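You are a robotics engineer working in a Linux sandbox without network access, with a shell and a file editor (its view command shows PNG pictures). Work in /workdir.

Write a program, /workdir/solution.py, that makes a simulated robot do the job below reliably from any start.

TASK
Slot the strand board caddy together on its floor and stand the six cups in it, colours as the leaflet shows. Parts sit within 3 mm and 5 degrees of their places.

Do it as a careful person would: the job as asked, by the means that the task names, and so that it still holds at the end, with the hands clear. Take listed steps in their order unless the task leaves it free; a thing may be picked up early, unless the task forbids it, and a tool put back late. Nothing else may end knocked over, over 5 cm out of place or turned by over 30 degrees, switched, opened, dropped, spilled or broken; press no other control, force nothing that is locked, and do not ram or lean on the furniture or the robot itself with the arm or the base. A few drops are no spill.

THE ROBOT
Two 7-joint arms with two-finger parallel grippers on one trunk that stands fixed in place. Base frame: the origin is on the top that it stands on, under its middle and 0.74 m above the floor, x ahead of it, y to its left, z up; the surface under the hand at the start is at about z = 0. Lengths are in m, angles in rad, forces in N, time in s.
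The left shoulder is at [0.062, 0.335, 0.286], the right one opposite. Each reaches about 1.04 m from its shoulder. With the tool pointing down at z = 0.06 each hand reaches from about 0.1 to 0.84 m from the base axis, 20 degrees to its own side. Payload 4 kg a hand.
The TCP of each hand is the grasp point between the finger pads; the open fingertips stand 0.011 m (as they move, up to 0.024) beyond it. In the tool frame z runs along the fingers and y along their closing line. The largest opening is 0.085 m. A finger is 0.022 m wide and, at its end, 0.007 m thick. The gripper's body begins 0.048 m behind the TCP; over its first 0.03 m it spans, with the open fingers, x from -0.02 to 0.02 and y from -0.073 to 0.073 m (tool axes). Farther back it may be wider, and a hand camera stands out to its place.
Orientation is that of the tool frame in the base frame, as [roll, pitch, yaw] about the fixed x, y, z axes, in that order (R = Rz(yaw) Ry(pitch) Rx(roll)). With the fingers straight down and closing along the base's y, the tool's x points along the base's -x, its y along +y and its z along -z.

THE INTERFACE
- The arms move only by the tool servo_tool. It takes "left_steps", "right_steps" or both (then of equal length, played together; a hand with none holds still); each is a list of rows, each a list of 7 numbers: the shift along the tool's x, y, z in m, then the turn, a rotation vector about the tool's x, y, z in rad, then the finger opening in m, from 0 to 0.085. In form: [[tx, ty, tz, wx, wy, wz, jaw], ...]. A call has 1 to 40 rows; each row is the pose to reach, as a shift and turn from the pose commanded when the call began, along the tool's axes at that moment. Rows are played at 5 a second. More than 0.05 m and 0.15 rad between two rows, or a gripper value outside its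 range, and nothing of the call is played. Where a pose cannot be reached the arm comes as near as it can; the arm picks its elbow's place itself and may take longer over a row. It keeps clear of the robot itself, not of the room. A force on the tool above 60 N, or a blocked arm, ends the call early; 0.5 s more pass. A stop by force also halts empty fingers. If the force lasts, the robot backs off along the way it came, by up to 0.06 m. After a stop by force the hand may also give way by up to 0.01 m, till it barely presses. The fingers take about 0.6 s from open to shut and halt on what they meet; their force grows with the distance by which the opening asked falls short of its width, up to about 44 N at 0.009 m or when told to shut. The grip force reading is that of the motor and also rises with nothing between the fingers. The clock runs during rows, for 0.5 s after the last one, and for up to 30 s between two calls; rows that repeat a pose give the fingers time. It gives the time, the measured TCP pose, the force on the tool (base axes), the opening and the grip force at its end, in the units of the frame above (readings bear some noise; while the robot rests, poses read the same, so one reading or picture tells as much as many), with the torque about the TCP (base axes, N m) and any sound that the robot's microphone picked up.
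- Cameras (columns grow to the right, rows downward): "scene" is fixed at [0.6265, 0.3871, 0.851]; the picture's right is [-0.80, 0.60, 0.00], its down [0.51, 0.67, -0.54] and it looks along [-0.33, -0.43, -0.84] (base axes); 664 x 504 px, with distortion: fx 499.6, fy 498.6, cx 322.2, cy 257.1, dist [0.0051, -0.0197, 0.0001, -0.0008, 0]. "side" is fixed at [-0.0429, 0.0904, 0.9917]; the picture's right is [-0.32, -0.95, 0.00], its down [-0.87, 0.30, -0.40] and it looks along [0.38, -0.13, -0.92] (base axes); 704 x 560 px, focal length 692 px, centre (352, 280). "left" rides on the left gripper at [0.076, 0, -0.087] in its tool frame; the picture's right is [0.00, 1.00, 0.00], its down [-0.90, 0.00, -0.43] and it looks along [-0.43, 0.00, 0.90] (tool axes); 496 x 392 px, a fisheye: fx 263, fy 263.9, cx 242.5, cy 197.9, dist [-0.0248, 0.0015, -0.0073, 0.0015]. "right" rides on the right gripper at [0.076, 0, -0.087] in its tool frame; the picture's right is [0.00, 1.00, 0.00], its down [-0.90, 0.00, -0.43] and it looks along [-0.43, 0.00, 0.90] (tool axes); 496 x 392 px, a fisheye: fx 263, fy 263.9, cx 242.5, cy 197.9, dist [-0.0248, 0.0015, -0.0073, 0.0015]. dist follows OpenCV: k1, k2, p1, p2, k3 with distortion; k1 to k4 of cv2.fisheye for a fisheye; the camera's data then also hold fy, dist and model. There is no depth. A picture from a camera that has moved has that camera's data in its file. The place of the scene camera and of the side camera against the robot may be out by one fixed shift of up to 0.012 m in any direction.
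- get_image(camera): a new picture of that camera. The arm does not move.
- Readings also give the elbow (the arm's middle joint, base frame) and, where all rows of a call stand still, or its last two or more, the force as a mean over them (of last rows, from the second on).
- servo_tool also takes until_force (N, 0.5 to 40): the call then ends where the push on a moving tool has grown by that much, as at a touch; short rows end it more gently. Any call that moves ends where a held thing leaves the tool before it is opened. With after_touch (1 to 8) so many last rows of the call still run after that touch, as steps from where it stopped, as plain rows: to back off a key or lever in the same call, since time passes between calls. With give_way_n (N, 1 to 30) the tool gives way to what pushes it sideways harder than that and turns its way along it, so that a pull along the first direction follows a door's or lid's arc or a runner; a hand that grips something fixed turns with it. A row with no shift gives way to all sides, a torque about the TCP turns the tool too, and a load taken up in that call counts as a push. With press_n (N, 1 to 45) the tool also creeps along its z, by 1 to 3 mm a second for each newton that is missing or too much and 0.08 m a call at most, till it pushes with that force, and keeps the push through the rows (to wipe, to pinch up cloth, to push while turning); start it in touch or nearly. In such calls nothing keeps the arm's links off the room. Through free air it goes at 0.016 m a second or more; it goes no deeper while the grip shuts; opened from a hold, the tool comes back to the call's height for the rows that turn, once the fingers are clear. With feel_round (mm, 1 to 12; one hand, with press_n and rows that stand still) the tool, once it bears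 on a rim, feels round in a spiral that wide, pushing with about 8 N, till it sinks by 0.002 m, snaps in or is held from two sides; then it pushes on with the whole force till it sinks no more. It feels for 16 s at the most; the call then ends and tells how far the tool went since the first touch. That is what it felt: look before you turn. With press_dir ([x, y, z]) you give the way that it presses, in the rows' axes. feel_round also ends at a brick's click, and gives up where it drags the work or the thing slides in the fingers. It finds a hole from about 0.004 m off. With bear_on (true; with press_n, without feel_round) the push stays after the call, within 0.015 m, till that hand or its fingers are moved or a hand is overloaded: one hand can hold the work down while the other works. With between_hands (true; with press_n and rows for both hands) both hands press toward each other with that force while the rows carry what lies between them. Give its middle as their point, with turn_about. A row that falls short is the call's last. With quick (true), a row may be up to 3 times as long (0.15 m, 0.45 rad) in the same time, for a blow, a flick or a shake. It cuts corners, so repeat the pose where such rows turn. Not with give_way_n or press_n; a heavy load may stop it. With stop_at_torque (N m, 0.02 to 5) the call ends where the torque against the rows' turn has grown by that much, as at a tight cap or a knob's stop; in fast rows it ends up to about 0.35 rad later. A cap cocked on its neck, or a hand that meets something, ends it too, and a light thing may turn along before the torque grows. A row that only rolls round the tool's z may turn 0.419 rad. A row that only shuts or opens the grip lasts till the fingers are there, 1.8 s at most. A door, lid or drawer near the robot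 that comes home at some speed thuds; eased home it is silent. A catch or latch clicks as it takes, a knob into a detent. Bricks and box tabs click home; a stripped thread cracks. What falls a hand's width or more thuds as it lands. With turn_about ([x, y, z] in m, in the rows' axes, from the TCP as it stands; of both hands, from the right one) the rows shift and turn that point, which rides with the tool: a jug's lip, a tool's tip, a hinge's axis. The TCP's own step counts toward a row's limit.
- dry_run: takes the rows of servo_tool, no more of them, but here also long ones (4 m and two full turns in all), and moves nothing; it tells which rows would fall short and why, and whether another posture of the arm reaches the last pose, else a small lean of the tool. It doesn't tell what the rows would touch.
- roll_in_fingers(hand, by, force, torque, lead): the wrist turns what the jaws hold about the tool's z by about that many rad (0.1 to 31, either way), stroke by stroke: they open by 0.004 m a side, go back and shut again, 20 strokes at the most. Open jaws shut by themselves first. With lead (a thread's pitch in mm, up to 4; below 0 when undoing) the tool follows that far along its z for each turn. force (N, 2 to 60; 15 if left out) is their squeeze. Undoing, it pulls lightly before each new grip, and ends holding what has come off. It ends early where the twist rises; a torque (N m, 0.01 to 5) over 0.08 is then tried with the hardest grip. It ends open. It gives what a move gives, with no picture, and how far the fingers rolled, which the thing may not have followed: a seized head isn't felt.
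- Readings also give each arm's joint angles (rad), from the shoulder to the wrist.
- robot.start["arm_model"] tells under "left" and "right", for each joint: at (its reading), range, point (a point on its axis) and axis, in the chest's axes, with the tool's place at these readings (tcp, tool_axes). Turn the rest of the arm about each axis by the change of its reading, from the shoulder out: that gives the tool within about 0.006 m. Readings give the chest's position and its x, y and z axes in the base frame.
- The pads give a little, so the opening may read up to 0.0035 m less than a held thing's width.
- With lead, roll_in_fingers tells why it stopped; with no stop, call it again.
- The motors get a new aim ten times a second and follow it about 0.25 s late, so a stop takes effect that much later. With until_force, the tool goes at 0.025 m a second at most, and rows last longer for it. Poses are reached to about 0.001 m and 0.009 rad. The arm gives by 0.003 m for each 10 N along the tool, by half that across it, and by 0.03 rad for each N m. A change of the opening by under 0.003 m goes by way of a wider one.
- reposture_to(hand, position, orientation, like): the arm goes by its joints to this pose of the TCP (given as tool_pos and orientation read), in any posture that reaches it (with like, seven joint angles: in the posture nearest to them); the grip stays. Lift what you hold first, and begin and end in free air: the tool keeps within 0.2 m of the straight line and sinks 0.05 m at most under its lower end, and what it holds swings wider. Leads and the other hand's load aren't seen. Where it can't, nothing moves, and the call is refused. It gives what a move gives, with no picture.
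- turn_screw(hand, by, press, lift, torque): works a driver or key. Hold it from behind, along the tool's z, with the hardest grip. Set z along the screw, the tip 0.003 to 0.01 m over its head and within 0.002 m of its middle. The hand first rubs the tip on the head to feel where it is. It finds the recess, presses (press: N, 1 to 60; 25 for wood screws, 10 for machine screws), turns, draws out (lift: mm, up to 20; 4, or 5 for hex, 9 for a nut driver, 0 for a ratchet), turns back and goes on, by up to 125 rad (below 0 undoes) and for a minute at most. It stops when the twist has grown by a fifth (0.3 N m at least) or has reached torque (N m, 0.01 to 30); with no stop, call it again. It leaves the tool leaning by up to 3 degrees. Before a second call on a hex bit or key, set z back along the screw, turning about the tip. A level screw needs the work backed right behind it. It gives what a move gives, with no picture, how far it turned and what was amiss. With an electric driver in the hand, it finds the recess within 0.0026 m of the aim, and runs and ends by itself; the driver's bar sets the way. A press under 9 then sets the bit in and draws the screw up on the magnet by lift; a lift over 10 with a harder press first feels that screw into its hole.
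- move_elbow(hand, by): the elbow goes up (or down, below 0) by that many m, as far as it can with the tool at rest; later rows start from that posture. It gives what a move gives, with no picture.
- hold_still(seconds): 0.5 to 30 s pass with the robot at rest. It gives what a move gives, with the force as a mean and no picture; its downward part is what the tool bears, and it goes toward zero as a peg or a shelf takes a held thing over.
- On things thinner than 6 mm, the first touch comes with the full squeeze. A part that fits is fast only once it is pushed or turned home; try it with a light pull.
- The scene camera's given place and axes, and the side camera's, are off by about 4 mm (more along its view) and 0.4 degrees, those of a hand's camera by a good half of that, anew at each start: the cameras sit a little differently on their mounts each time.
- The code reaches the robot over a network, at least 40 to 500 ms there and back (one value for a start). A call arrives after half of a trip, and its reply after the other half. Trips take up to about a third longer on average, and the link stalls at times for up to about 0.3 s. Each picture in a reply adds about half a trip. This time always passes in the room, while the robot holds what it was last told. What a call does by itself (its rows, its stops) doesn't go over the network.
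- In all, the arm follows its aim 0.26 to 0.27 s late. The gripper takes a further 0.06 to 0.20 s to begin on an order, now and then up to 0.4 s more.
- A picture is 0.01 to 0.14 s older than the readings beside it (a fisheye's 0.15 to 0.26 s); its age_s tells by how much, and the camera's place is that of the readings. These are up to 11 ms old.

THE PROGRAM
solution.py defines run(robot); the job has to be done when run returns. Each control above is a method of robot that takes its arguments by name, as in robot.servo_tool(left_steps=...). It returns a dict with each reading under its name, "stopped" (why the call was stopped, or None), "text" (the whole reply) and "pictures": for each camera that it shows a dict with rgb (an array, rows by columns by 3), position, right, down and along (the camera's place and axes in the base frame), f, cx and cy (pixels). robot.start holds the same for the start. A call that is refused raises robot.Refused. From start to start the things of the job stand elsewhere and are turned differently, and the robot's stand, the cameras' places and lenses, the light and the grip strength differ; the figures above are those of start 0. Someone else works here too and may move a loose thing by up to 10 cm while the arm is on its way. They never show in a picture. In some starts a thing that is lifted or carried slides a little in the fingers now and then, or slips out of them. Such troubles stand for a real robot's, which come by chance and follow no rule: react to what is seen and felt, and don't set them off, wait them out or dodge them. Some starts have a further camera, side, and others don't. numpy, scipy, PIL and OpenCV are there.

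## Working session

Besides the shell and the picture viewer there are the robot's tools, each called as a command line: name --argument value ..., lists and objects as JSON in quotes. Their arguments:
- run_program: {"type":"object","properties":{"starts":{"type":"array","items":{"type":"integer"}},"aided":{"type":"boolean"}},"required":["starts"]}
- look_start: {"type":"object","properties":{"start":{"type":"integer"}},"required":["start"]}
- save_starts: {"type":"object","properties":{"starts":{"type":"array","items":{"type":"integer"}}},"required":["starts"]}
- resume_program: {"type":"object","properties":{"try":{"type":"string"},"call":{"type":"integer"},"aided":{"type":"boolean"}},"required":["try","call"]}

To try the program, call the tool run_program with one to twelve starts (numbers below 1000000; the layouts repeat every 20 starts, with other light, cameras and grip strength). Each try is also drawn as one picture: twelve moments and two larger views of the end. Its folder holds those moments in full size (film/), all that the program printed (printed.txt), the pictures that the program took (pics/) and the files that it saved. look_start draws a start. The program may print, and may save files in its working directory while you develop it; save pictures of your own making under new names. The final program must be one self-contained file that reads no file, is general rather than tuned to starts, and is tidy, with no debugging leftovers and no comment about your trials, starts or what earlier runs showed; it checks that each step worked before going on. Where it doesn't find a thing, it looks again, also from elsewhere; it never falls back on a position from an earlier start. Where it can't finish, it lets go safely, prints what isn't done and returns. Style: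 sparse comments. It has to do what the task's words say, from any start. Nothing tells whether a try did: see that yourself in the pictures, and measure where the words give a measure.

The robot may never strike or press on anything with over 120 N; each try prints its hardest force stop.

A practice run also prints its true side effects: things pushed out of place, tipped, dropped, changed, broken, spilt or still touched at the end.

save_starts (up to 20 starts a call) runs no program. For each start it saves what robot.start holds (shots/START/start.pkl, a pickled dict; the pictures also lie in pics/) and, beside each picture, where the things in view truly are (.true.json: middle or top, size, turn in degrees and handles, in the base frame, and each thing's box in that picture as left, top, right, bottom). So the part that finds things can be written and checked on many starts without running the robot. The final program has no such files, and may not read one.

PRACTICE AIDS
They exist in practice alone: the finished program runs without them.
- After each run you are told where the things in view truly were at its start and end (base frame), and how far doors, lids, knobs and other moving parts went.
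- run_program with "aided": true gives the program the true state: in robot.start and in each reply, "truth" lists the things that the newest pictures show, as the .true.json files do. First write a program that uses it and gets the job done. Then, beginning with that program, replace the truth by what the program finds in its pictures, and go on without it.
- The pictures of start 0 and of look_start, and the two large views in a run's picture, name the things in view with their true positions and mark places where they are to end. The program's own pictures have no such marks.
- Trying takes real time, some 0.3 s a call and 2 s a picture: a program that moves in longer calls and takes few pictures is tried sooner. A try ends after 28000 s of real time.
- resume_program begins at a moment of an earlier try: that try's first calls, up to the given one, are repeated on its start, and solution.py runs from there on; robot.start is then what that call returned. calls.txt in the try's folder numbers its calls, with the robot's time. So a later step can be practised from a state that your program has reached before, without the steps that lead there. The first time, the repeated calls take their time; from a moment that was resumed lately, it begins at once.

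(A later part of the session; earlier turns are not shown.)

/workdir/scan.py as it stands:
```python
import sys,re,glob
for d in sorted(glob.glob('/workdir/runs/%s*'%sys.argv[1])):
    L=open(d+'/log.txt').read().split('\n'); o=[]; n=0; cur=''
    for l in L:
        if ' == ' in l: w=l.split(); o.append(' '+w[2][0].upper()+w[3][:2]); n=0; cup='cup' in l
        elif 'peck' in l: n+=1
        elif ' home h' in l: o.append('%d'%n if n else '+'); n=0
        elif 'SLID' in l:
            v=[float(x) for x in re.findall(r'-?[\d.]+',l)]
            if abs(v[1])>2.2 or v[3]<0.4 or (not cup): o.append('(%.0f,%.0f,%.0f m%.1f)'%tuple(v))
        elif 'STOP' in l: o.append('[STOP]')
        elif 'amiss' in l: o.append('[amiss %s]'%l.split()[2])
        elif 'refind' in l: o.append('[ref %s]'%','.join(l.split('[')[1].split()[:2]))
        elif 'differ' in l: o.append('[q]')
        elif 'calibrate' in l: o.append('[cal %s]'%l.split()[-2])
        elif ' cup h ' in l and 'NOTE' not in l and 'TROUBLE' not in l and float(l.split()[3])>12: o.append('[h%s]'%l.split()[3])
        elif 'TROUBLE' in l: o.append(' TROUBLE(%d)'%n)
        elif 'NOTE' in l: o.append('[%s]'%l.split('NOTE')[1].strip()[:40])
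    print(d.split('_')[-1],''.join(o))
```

```bash
cd /workdir && OMP_NUM_THREADS=1 python scan.py 032 2>&1 | cut -c1-520; awk 'length>125 && !/LOG\(/ {print FILENAME":"FNR": "length}' src/*.py | wc -l
```

```text
start242 [reposture right [ 0.35  0.11  0.24  1.39][cal 0.96][cal 0.93] Lsi1 Lsi1 Lcr(-0,12,0 m0.7)1 Lcr(1,6,0 m0.7)1 Rcr(0,2,0 m0.8)1 Rha1 Rcr(-0,6,0 m0.7)1 Rha1 Rye Rye[STOP][recover the yellow cup slipped out of th][found yellow cup 1.92 [ 280. -459.   31.] Rye Rbl[q][h12.9](0,11,0 m1.0) Lre[ref 0.,0.3] Rre[ref -0.4,0.4](1,6,0 m0.7) Lbl[ref 1.6,-74.] Lbl
start243 [half way][cal 0.98][cal 1.00] Lsi1 Rsi1 Rcr1 Rcr1 Rcr1 Rha1 Rcr[recover the cross board slipped out of t][STOP][found cross board 1.69 [359.  67.  26.] ] Lcr Rcr[half way][half way][half way]1 Rha1 Rye Rye Rbl[ref -57.8,-13.4] Rbl Rre[ref -0.1,0.3][ref -0.2,0.2] Rre Rbl[ref -0.6,0.3]
start244 [half way][cal 0.96][cal 0.98] Lsi1 Lsi1 Lcr1 Lcr(0,15,0 m0.7)1 Lcr1 Lha1 Lcr(-1,3,0 m0.7)1 Lha1 Lye Rye(-2,-2,83 m0.7) Lbl Rre Rre Rbl
start245 [cal 0.97][cal 0.97] Lsi1 Rsi1 Rcr1 Rcr(-3,16,0 m0.7)1 Rcr(-1,5,0 m0.6)1 Rha1 Rcr1 Rha1 Rye Rye Rbl[ref 0.,0.3] Rre[ref 0.3,0.] Rre(0,0,0 m0.0) Rbl
start246 [cal 0.97][cal 1.00] Lsi(1,4,0 m0.8)1 Rsi1 Rcr1 Rcr1 Lcr1 Lha1 Lcr1 Lha1 Lye(0,0,0 m0.0) Lye[ref -0.1,-6.] Lye Lbl[ref 0.1,0.3] Rre Rre[q](0,0,0 m0.4) Rbl[STOP][recover the blue cup slipped out of the ][found blue cup 1.91 [ 465. -386.   32.] ] Rbl Lbl
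start247 [reposture right [ 0.32  0.11  0.21  1.38][cal 0.90][cal 0.99] Lsi1 Lsi(0,5,0 m0.7)1 Lcr1 Lcr1 Lcr1 Lha1 Lcr1 Lha1 Rye[h44.2][h44.0][h44.0] Rye Rbl Lre Rre[ref 0.1,-0.3] Rbl Rbl
start248 [reposture right [ 0.25  0.11  0.12  1.38][cal 1.00][cal 0.96] Lsi1 Rsi1 Rcr1 Rcr1 Lcr1 Lha1 Lcr1 Lha1 Lye Lye Lbl(0,-0,0 m0.0) Rre[ref 71.4,11.] Rre[ref -0.4,-0.1] Rre[ref -3.8,1.8][ref 0.6,0.3] Rbl
start249 [cal 0.99][cal 0.99] Rsi1 Rsi1 Rcr1 Rcr1 Rcr1 Rha1 Lcr1 Rha1 Rye Rye Rbl Rre(-0,0,0 m0.1) Lre Lbl
start250 [cal 0.99][cal 0.96] Lsi1 Rsi1 Rcr1 Rcr1 Rcr1 Rha1 Rcr2 Rha1 Rye Rye Rbl(0,0,0 m0.0) Rre Lre[ref 0.1,0.] Lbl
start251 [cal 0.94][cal 0.99] Rsi2 Rsi1 Rcr1 Rcr1 Rcr1 Rha1 Rcr1 Rha1 Rye Rye Rye Rbl Rre Rre Rbl[ref -14.2,56.6] Rbl
start252 [cal 0.95][cal 1.00] Lsi1[slid [-38.1   1.   -2.1   0.    2.    1.]+ Lsi1 Lcr1 Lcr1 Lcr1 Lha1 Lcr1 Lha1 Rye Lye Lbl[ref 63.3,-26.6] Rbl[ref -0.2,0.5][ref -0.3,0.] Lre Rre Rbl
start253 [reposture right [ 0.3   0.11  0.17  1.38][cal 1.00][cal 0.95] Lsi1 Lsi1 Lcr1 Lcr1 Lcr1 Lha1 Lcr1 Lha1 Rye Rye Rbl Rre[q] Lre Lbl
47
```

```bash
cd /workdir && n=$(grep -n "cup h 44.2" runs/032_start247/log.txt | cut -d: -f1); sed -n "$((n-8)),$((n+28))p" runs/032_start247/log.txt | cut -c1-200; echo; n=$(grep -n "cup h 43.7" runs/029_start208/log.txt | cut -d: -f1); sed -n "$((n-8)),$((n+20))p" runs/029_start208/log.txt | cut -c1-200; cat fs.py
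```

```text
447    seat handle board [-1.1  0.1  0.2] at [ 329.2 -164.1   72.2] off 1.1 turn 0.4 ag 0.74 like 1.00 0.96
447 == right yellow cup [   0.     0.    60.8 3141.6    0.     0. ] to [ 340.8 -134.5   12.     0.     0.  1230.7] w 0.0506
468 look#68 yellow cup [ -1.1   0.5   0.    0.    0.  -90.2] sd [0.18 0.14 0.   0.   0.   9.24] ag 0.83 75
471 look#69 yellow cup [-0.1  0.2  0.   0.   0.   0.1] sd [0.1  0.08 0.   0.   0.   6.03] ag 0.84 124
474 down err [-0.2  0.8  0.2  3.6 -2.  -0.5] aim [ 0.  0. -0.] F [ 0.5 -0.7  0.9] M [ 0.06 -0.02  0.01] op 66.2 
476 shut err [-0.1  0.8 -0.1  3.6 -2.  -0.5] aim [ 0.  0. -0.] F [0.1 0.4 0.3] M [ 0.02  0.03 -0.  ] op 51.1 
479 lifted err [-0.4 -1.1  0.9 -3.6 -3.  -2.5] aim [0. 0. 0.] F [-0.7  0.4  0.2] M [ 0.01  0.03 -0.02] op 50.9 
484 look#70 floor [ 0.3  0.   0.   0.   0.  -1.2] sd [0.07 0.06 0.   0.   0.   0.61] ag 0.88 149
488    cup h 44.2 [ 0.  -0.5  1.2]
489 look#71 floor [0.1 0.  0.  0.  0.  0.2] sd [0.07 0.05 0.   0.   0.   0.62] ag 0.68 115
492    cup h 44.0 [0.6 0.1 1.6]
493 look#72 floor [ 0.1 -0.2  0.   0.   0.   0.7] sd [0.07 0.05 0.   0.   0.   0.59] ag 0.66 112
496    cup h 44.0 [-0.7 -0.5  1. ]
498 look#73 floor [-0.  0.  0.  0.  0. -1.] sd [0.07 0.05 0.   0.   0.   0.57] ag 0.86 145
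503    cup h 4.1 [-1.2 -0.1 -0.3]
503 look#74 floor [ 0.2  0.3  0.   0.   0.  -0.7] sd [0.07 0.05 0.   0.   0.   0.51] ag 0.56 97
503    centre [-1.6 -1.   0.   1.3  1.5 -2.6] [-1.2 -0.1 -0.3]
505    centre [ 0.1 -0.4  0.   1.6  2.  -3.3] [ 0.2 -0.5  0.6]
509 look#75 floor [-0.2 -0.1  0.   0.   0.   0.5] sd [0.05 0.05 0.   0.   0.   0.62] ag 0.71 120
509 look#76 floor [ 0.  0.  0.  0.  0. -0.] sd [0.06 0.05 0.   0.   0.   0.63] ag 0.69 117
 yellow cup [-0.1  0.1  1.   0.8 -2.2 -6.2] sd [0.51 0.53 0.37 9.03 9.55 7.27] ag 0.69 63
509    seat yellow cup [-0.2 -0.1  1. ] at [ 341.1 -134.8   44. ] off 1.0 turn 0.4 ag 0.69 like 0.99 0.92
509 == right yellow cup [   0.     0.    60.8 3141.6    0.     0. ] to [ 320.2 -194.    12.     0.     0.  1229.2] w 0.0506
517 look#77 yellow cup [  -0.3    1.1    0.     0.     0.  -115.9] sd [0.17 0.15 0.   0.   0.   8.91] ag 1.00 90
520 look#78 yellow cup [-1.  -0.3  0.   0.   0.  -4.6] sd [0.09 0.07 0.   0.   0.   6.03] ag 0.76 113
523 down err [ 0.1 -1.3 -0.2 -1.6 -2.   0.1] aim [ 0.  0. -0.] F [ 0.  -0.4 -0.6] M [-0.    0.   -0.01] op 66.4 
525 shut err [ 0.6 -1.  -0.6  1.6  4.  -1.9] aim [ 0.  0. -0.] F [-1.2 -0.7 -0.2] M [0.   0.01 0.03] op 51.4 
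528 lifted err [-0.4 -0.5  1.   0.4  4.  -1.9] aim [0. 0. 0.] F [-1.  -0.8 -0.5] M [-0.    0.01 -0.02] op 51.4 
533 look#79 floor [-0.1  0.   0.   0.   0.   1.4] sd [0.05 0.04 0.   0.   0.   0.46] ag 0.87 58
539    cup h 4.2 [ 0.2 -0.4 -0.4]
539 look#80 floor [ 0.3 -0.   0.   0.   0.   0.6] sd [0.05 0.03 0.   0.   0.   0.5 ] ag 0.97 58
539    centre [ 0.9 -0.7  0.  -4.8  3.8 -2. ] [ 0.2 -0.4 -0.4]
541    centre [ 0.5  0.1  0.   3.6 -6.  -2.8] [0.4 0.1 0.3]
545 look#81 floor [-0.3  0.1  0.   0.   0.  -0.1] sd [0.04 0.04 0.   0.   0.   0.48] ag 0.98 54
545 look#82 floor [-0.  -0.1  0.   0.   0.  -0.2] sd [0.04 0.04 0.   0.   0.   0.47] ag 0.98 54
 yellow cup [ 0.5 -0.8  0.2  0.7  1.8  2.5] sd [ 0.55  0.53  0.46  9.53  9.71 11.52] ag 0.92 35
545    seat yellow cup [0.9 0.2 0.2] at [ 321.1 -193.8   43.2] off 1.0 turn 0.2 ag 0.92 like 0.95 0.27

603    seat handle board [ 0.1  0.7 -0.2] at [391.9 -36.7  71.8] off 0.7 turn 0.2 ag 0.76 like 1.00 0.96
603 == left yellow cup [   0.     0.    60.8 3141.6    0.     0. ] to [360.4 -35.4  12.    0.    0.  -61.9] w 0.0506
618 look#70 yellow cup [ 0.  -0.7  0.   0.   0.  66.2] sd [0.11 0.11 0.   0.   0.   6.31] ag 0.85 87
621 look#71 yellow cup [-0.2 -0.1  0.   0.   0.  -0.4] sd [0.09 0.08 0.   0.   0.   5.08] ag 0.80 119
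626 down err [-0.3  0.9  0.3  3.6  2.   0.3] aim [ 0.  0. -0.] F [-0.2  0.3  0.3] M [-0.03 -0.01  0.04] op 66.4 
628 shut err [-0.1  0.5 -0.2  3.6  2.   0.3] aim [ 0.  0. -0.] F [-0.1 -0.2  0.2] M [-0.02 -0.01 -0.01] op 51.0 
631 lifted err [1.4 0.6 0.  3.6 2.  0.3] aim [0. 0. 0.] F [ 0.7  0.4 -0.4] M [ 0.    0.04 -0.01] op 51.0 
636 look#72 floor [ 0.3 -0.   0.   0.   0.   0.7] sd [0.05 0.03 0.   0.   0.   0.44] ag 0.96 55
641    cup h 43.7 [-0.9 -0.5  0.7]
643 look#73 floor [ 0.1 -0.1  0.   0.   0.  -0.1] sd [0.05 0.03 0.   0.   0.   0.43] ag 0.96 54
646    cup h 39.1 [ 0.2 -0.4  0.1]
648 look#74 floor [-0.1  0.   0.   0.   0.   0.1] sd [0.04 0.03 0.   0.   0.   0.42] ag 0.98 54
654    cup h 5.2 [-0.8 -0.3 -0.7]
654 look#75 floor [-0.3  0.   0.   0.   0.   0.4] sd [0.04 0.03 0.   0.   0.   0.37] ag 0.95 61
654    centre [-1.7 -1.5 -0.  -3.   5.6 -4.4] [-0.8 -0.3 -0.7]
657    centre [ 1.1 -0.7  0.   5.6 -4.   4.3] [-0.7 -0.8  0.1]
658    centre [ 0.1 -1.1  0.  -6.6 -4.  -4.8] [-0.7  0.   0. ]
666 look#76 floor [ 0.7  0.   0.   0.   0.  -1. ] sd [0.04 0.03 0.   0.   0.   0.42] ag 0.96 54
666 look#77 floor [ 0.  -0.   0.   0.   0.  -0.1] sd [0.04 0.03 0.   0.   0.   0.42] ag 0.96 54
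 yellow cup [-0.  -0.6  0.3  1.3  1.8  5.8] sd [ 0.54  0.51  0.43  9.39  9.66 10.84] ag 1.00 40
666    seat yellow cup [-0.  -0.7  0.3] at [360.5 -35.4  43.3] off 0.8 turn 0.4 ag 1.00 like 0.97 0.31
666 == left yellow cup [    0.     -0.     60.8  2221.4 -2221.4    -0. ] to [ 423.4  -38.6   12.     0.     0.  1509. ] w 0.0506
673 look#78 yellow cup [-1.4  0.4  0.   0.   0.  19.2] sd [0.1  0.14 0.   0.   0.   7.74] ag 1.00 116
677 look#79 yellow cup [-0.3 -0.   0.   0.   0.   9.9] sd [0.07 0.1  0.   0.   0.   5.85] ag 1.00 148
681 down err [-2.  -1.4 -1.2  1.6 -3.  -2.1] aim [ 0.  0. -0.] F [-0.5 -1.1  0. ] M [-0.01  0.   -0.04] op 66.8 
683 shut err [-1.7 -1.8 -1.5  1.6 -2.  -2.1] aim [ 0.  0. -0.] F [-0.8  0.2 -2.4] M [0.   0.01 0.02] op 51.1 
686 lifted err [-1.3 -1.8  0.   1.6 -2.  -2.1] aim [0. 0. 0.] F [-0.2  0.3  0.9] M [-0.02 -0.01  0.  ] op 51.1 
692 look#80 floor [-0.8 -0.   0.   0.   0.   0.3] sd [0.06 0.06 0.   0.   0.   0.6 ] ag 1.00 170
699    cup h 4.7 [-0.5  0.3 -0.1]
import sys,cv2,numpy as np
run=sys.argv[1]; ims=[cv2.resize(cv2.imread('runs/%s/fit%03d.jpg'%(run,int(i))),(744,588),interpolation=cv2.INTER_AREA) for i in sys.argv[2:]]
while len(ims)%2: ims.append(0*ims[0])
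cv2.imwrite('v/a.png',np.vstack([np.hstack(ims[i:i+2]) for i in range(0,len(ims),2)]))
```

```bash
cd /workdir && cp -r src bak/src_032 && awk 'length>124 && !/LOG\(/ {print FILENAME":"FNR":"$0}' src/*.py | sed 's/^src\///'
```

```text
b_z_grain.py:39:        table = np.pad(self.marks @ now.T, ((0, 0), (1, 2))) / np.sqrt((self.marks ** 2).sum() * (now[self.used] ** 2).sum())
b_z_grain.py:44:            grid = np.stack(np.meshgrid(*(s * np.arange(-n, n + 1) for s, n in zip(steps, counts))), axis=-1).reshape(-1, 3) + best
c_find.py:37:    points, seen = np.array(list(itertools.product(np.arange(0.05, 0.53, 0.015), np.arange(-0.45, 0.45, 0.015), [0]))), [np.zeros((1, 2))]
c_find.py:60:            [unseen, table & ~glare, (np.hypot(a + 0.06, b - 0.17) < 0.09) & ~glare, pale & (a - b > 0.17), glare | pale & (red > 1.25 * usual),
c_find.py:61:             (a > 0.4) & (b > 0.1 - 0.25 * a), (b < -0.37) & (a < 0.45 - 0.15 * b), (b > 0.26) & (a < 0.08)], range(8), 8).astype(np.uint8)
c_find.py:152:        squares = np.array([np.roll(shares, (-18 * row, -int(18.5 * column)), axis=(1, 2)) for row in (0, 1) for column in (0, 1, 2)])
c_find.py:168:    yaws = np.arange(-0.28, 0.29, 0.035) if body.kind == 'leaflet' else np.arange(-0.5, 0.5, step / SYMMETRY[body.kind]) * SYMMETRY[body.kind]
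c_find.py:194:            if score > 0.2 and likeness(views, [leaflet], [])[0] > 0.42 and all(apart(T, b.pose)[0] > 0.4 for b in self.leaflets):
c_find.py:199:        self.table = np.array([chart.grid[0, bare.sum(axis=0) > 25, 0].max(), chart.grid[bare.sum(axis=1) > 50, 0, 1].max()]) - 0.015
c_find.py:208:        column, row = np.clip(np.int32((np.array([x, y]) - self.corner) / CELL), 0, np.array(self.elbow_room.shape[::-1]) - 1)
c_z_fallen.py:26:                                        uniquenessRatio=12, speckleWindowSize=120, speckleRange=1, mode=cv2.STEREO_SGBM_MODE_HH)
c_z_fallen.py:37:        u, v = np.moveaxis(np.int32(local[..., :2] / np.maximum(local[..., 2:], 0.01) * self.FOCAL + (self.HALF - 29.5, self.HALF + 0.5)), -1, 0)
c_z_fallen.py:38:        beyond = np.pad(self.depth, 1)[np.clip(v + 1, 0, 2 * self.HALF + 1), np.clip(u + 1, 0, 2 * self.HALF + 1)] > local[..., 2] + 0.003
c_z_fallen.py:77:        yield flat(*strip.mean(axis=0)[:2], np.arctan2(way[1], way[0]), strip[:, 2].mean()) @ frame(turn=(0, -np.arcsin(way[2]), 0)) @ frame(turn=(roll, 0, 0))
c_z_fallen.py:93:        at = np.int32(local[(np.abs(local[:, 1]) < 0.0065) & (np.abs(local).max(axis=1) < marks[-1])][:, ::2] / cell + size // 2 + 0.5)
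c_z_fallen.py:110:    guesses = match_outlines(body, plane_guesses(points, np.mean([relief.eye for relief in reliefs], axis=0)), points, reliefs)
d_motion.py:22:        self.ready, self.parked = self.from_polar(0.36, inward, 0.42, 0, 0, 0), self.from_polar(0.2, inward, 0.82, 0, 0, 1.25)
d_motion.py:179:        return self.gap(points, 0.02) > margin and self.robot_gap(points[::3], [column, *own, *self.other_arm]) > 0.004 + 0.002 * self.spare
d_motion.py:187:            if min(self.gap(points, 0.08), self.robot_gap(points, links[:1] if i == 2 else []) - 0.01) < radius + 0.008 + extra:
e_driver.py:146:            self.note(self.robot.reposture_to(hand=arm.name, position=arm.ready[:3, 3].tolist(), orientation=orientation.tolist(), like=arm.ready_joints.tolist()))
f_watch.py:117:                arm = min(self.arms, key=lambda a: abs(np.linalg.norm(a.shoulder - spot) - 0.5) + 0.15 * (a is arm) * (attempt == 2))
g_plan.py:39:        pad = frame((end * x, 0, (low + high) / 2), (face * np.pi / 2, 0, 0)) @ pointing_down((0, 0, 0.011 * abs(np.sin(lean))), flip, lean)
g_plan.py:41:            yield Grip(pad, inset, min(0.085, high - low + spare), high - low, 150 * x ** 2 + 12 * lean ** 2 + 0.5 * (inset < 0.005))
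g_plan.py:48:                yield from (Grip(tip @ flat(0, 0, flip), 0, 0.019, THICK, 0.5 + 150 * (offset ** 2 + depth ** 2)) for flip in (0, np.pi))
g_plan.py:62:GRIPS = {kind: keeping_off(kind, cup_grips() if kind == 'cup' else board_grips(kind)) for kind in ('side', 'cross', 'handle', 'cup')}
g_plan.py:123:        return [Room([b for b in self.things if b is not without] + list(hands), links, self.walls, True) for without in (None, body)]
g_plan.py:142:            self.known[key] = way[1] if way and free.trace(arm, way[1], straight(upper, lower), jaw, 0.002) is not None else None
g_plan.py:172:                if moves and np.isfinite(moves[0].cost((0, 1))) and free.hand_clear(arm, moves[0].poses()[1], grip.jaw, 0.002):
g_plan.py:191:               for (x, y, z), yaw, roll in itertools.product(spots, np.arange(12) * np.pi / 6, np.arange(-2, 3) * np.pi / 4)]
g_plan.py:195:        firsts = sorted((Move(giver, body, grip, air[0], 0) for grip in rough_grips(body.kind)), key=lambda m: m.cost((0, 1)))
g_plan.py:201:            mates = [s for s in seconds if hands_apart(grip, s[0].grip)] if free.hand_clear(giver, first.poses()[1], grip.jaw, 0.002) else []
g_plan.py:204:                costs = cost + np.array([giver.strain(spot.pose(0) @ grip.pose) for spot in air]) + [mate[1] for mate in mates]
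g_plan.py:226:        size, half = (0.065, 0) if body.kind == 'cup' else (0.08 if body.kind == 'handle' else 0.045, body.shape.corners[:, 0].max() - 0.02)
g_plan.py:228:        patch = (line[:, None] + [(r * np.cos(a), r * np.sin(a), 0) for r in (0.02, size / 2, size) for a in np.arange(0, 6.2, 0.3)]).reshape(-1, 3)
g_plan.py:230:        for x, y, turn in itertools.product(np.arange(0.09, 0.66, 0.03), np.arange(-0.51, 0.6, 0.03), range(4 if half else 1)):
g_plan.py:265:            spots = [spot for spot in self.table_places(body, roll) if np.linalg.norm(spot.local[:2, 3] - body.middle[:2]) > 0.05]
g_plan.py:287:    return all(gaps(gripper(first.jaw)[0], apply(inv(first.pose) @ second.pose @ shift(z=-d), gripper(second.jaw)[1])).min() > 0.012
h_job.py:27:        if self.play(arm, straight(arm.aim, move.short_of_grip(0.04), 0.015), rest=3) or not self.look(arm, body.parent or body):
h_job.py:86:            self.play(arm, [self.goal(move, height, offset) for offset in offsets], press_n=2.5, press_dir=(-arm.aim[2, :3]).tolist())
h_job.py:115:        self.play(arm, steps(arm.aim, raised(arm.aim, max(0.004, move.place.entry + clearance - self.height(move))), 0.003), rest=2)
h_job.py:129:            self.play(arm, [arm.aim @ frame((x, y, -0.001)) for x, y in ((0.001, 0), (0, 0.001), (-0.001, 0), (0, -0.001), (0, 0))], rest=1)
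h_job.py:199:        places = self.table_places(body, 0 if arm.grip in GRIPS[body.kind] else rolls[0]) + self.stations(body) * (arm.grain is not None)
h_job.py:267:                      ('cross', 'wood', [Place(floor, flat(x * PITCH, 0, np.pi / 2), WALL, WALL / 2) for x in (-1.5, -0.5, 0.5, 1.5)]),
h_job.py:292:        room, outline = Room([b for b in self.things if b is not self.floor], [], self.walls), apply(self.floor.pose, self.floor.shape.skin)
h_job.py:296:            if room.gap(points, 0.02) > 0.01 and min(self.found.bare_round(*p[:2]) for p in points) > 0.01 and self.cells_in_reach(way):
h_job.py:349:                part.local, plays[part] = flat(*part.local[:2, 3], heading(part.local)), np.multiply(plays[part], (1, 1, 0, 0, 0, 1))
h_job.py:381:        arm = min(self.arms, key=lambda a: abs(np.linalg.norm(a.shoulder - self.floor.middle) - 0.5) + 0.1 * (a is not self.active))
h_job.py:429:        names = [str(Body(kind, None, colour=colour)) for kind, colour, places in self.stages for place in places if place not in good]
h_job.py:443:    print('Not in place: ' + ', '.join(job.undone()) + '.' if job.undone() else 'The caddy is together and the six cups stand in it.')
```

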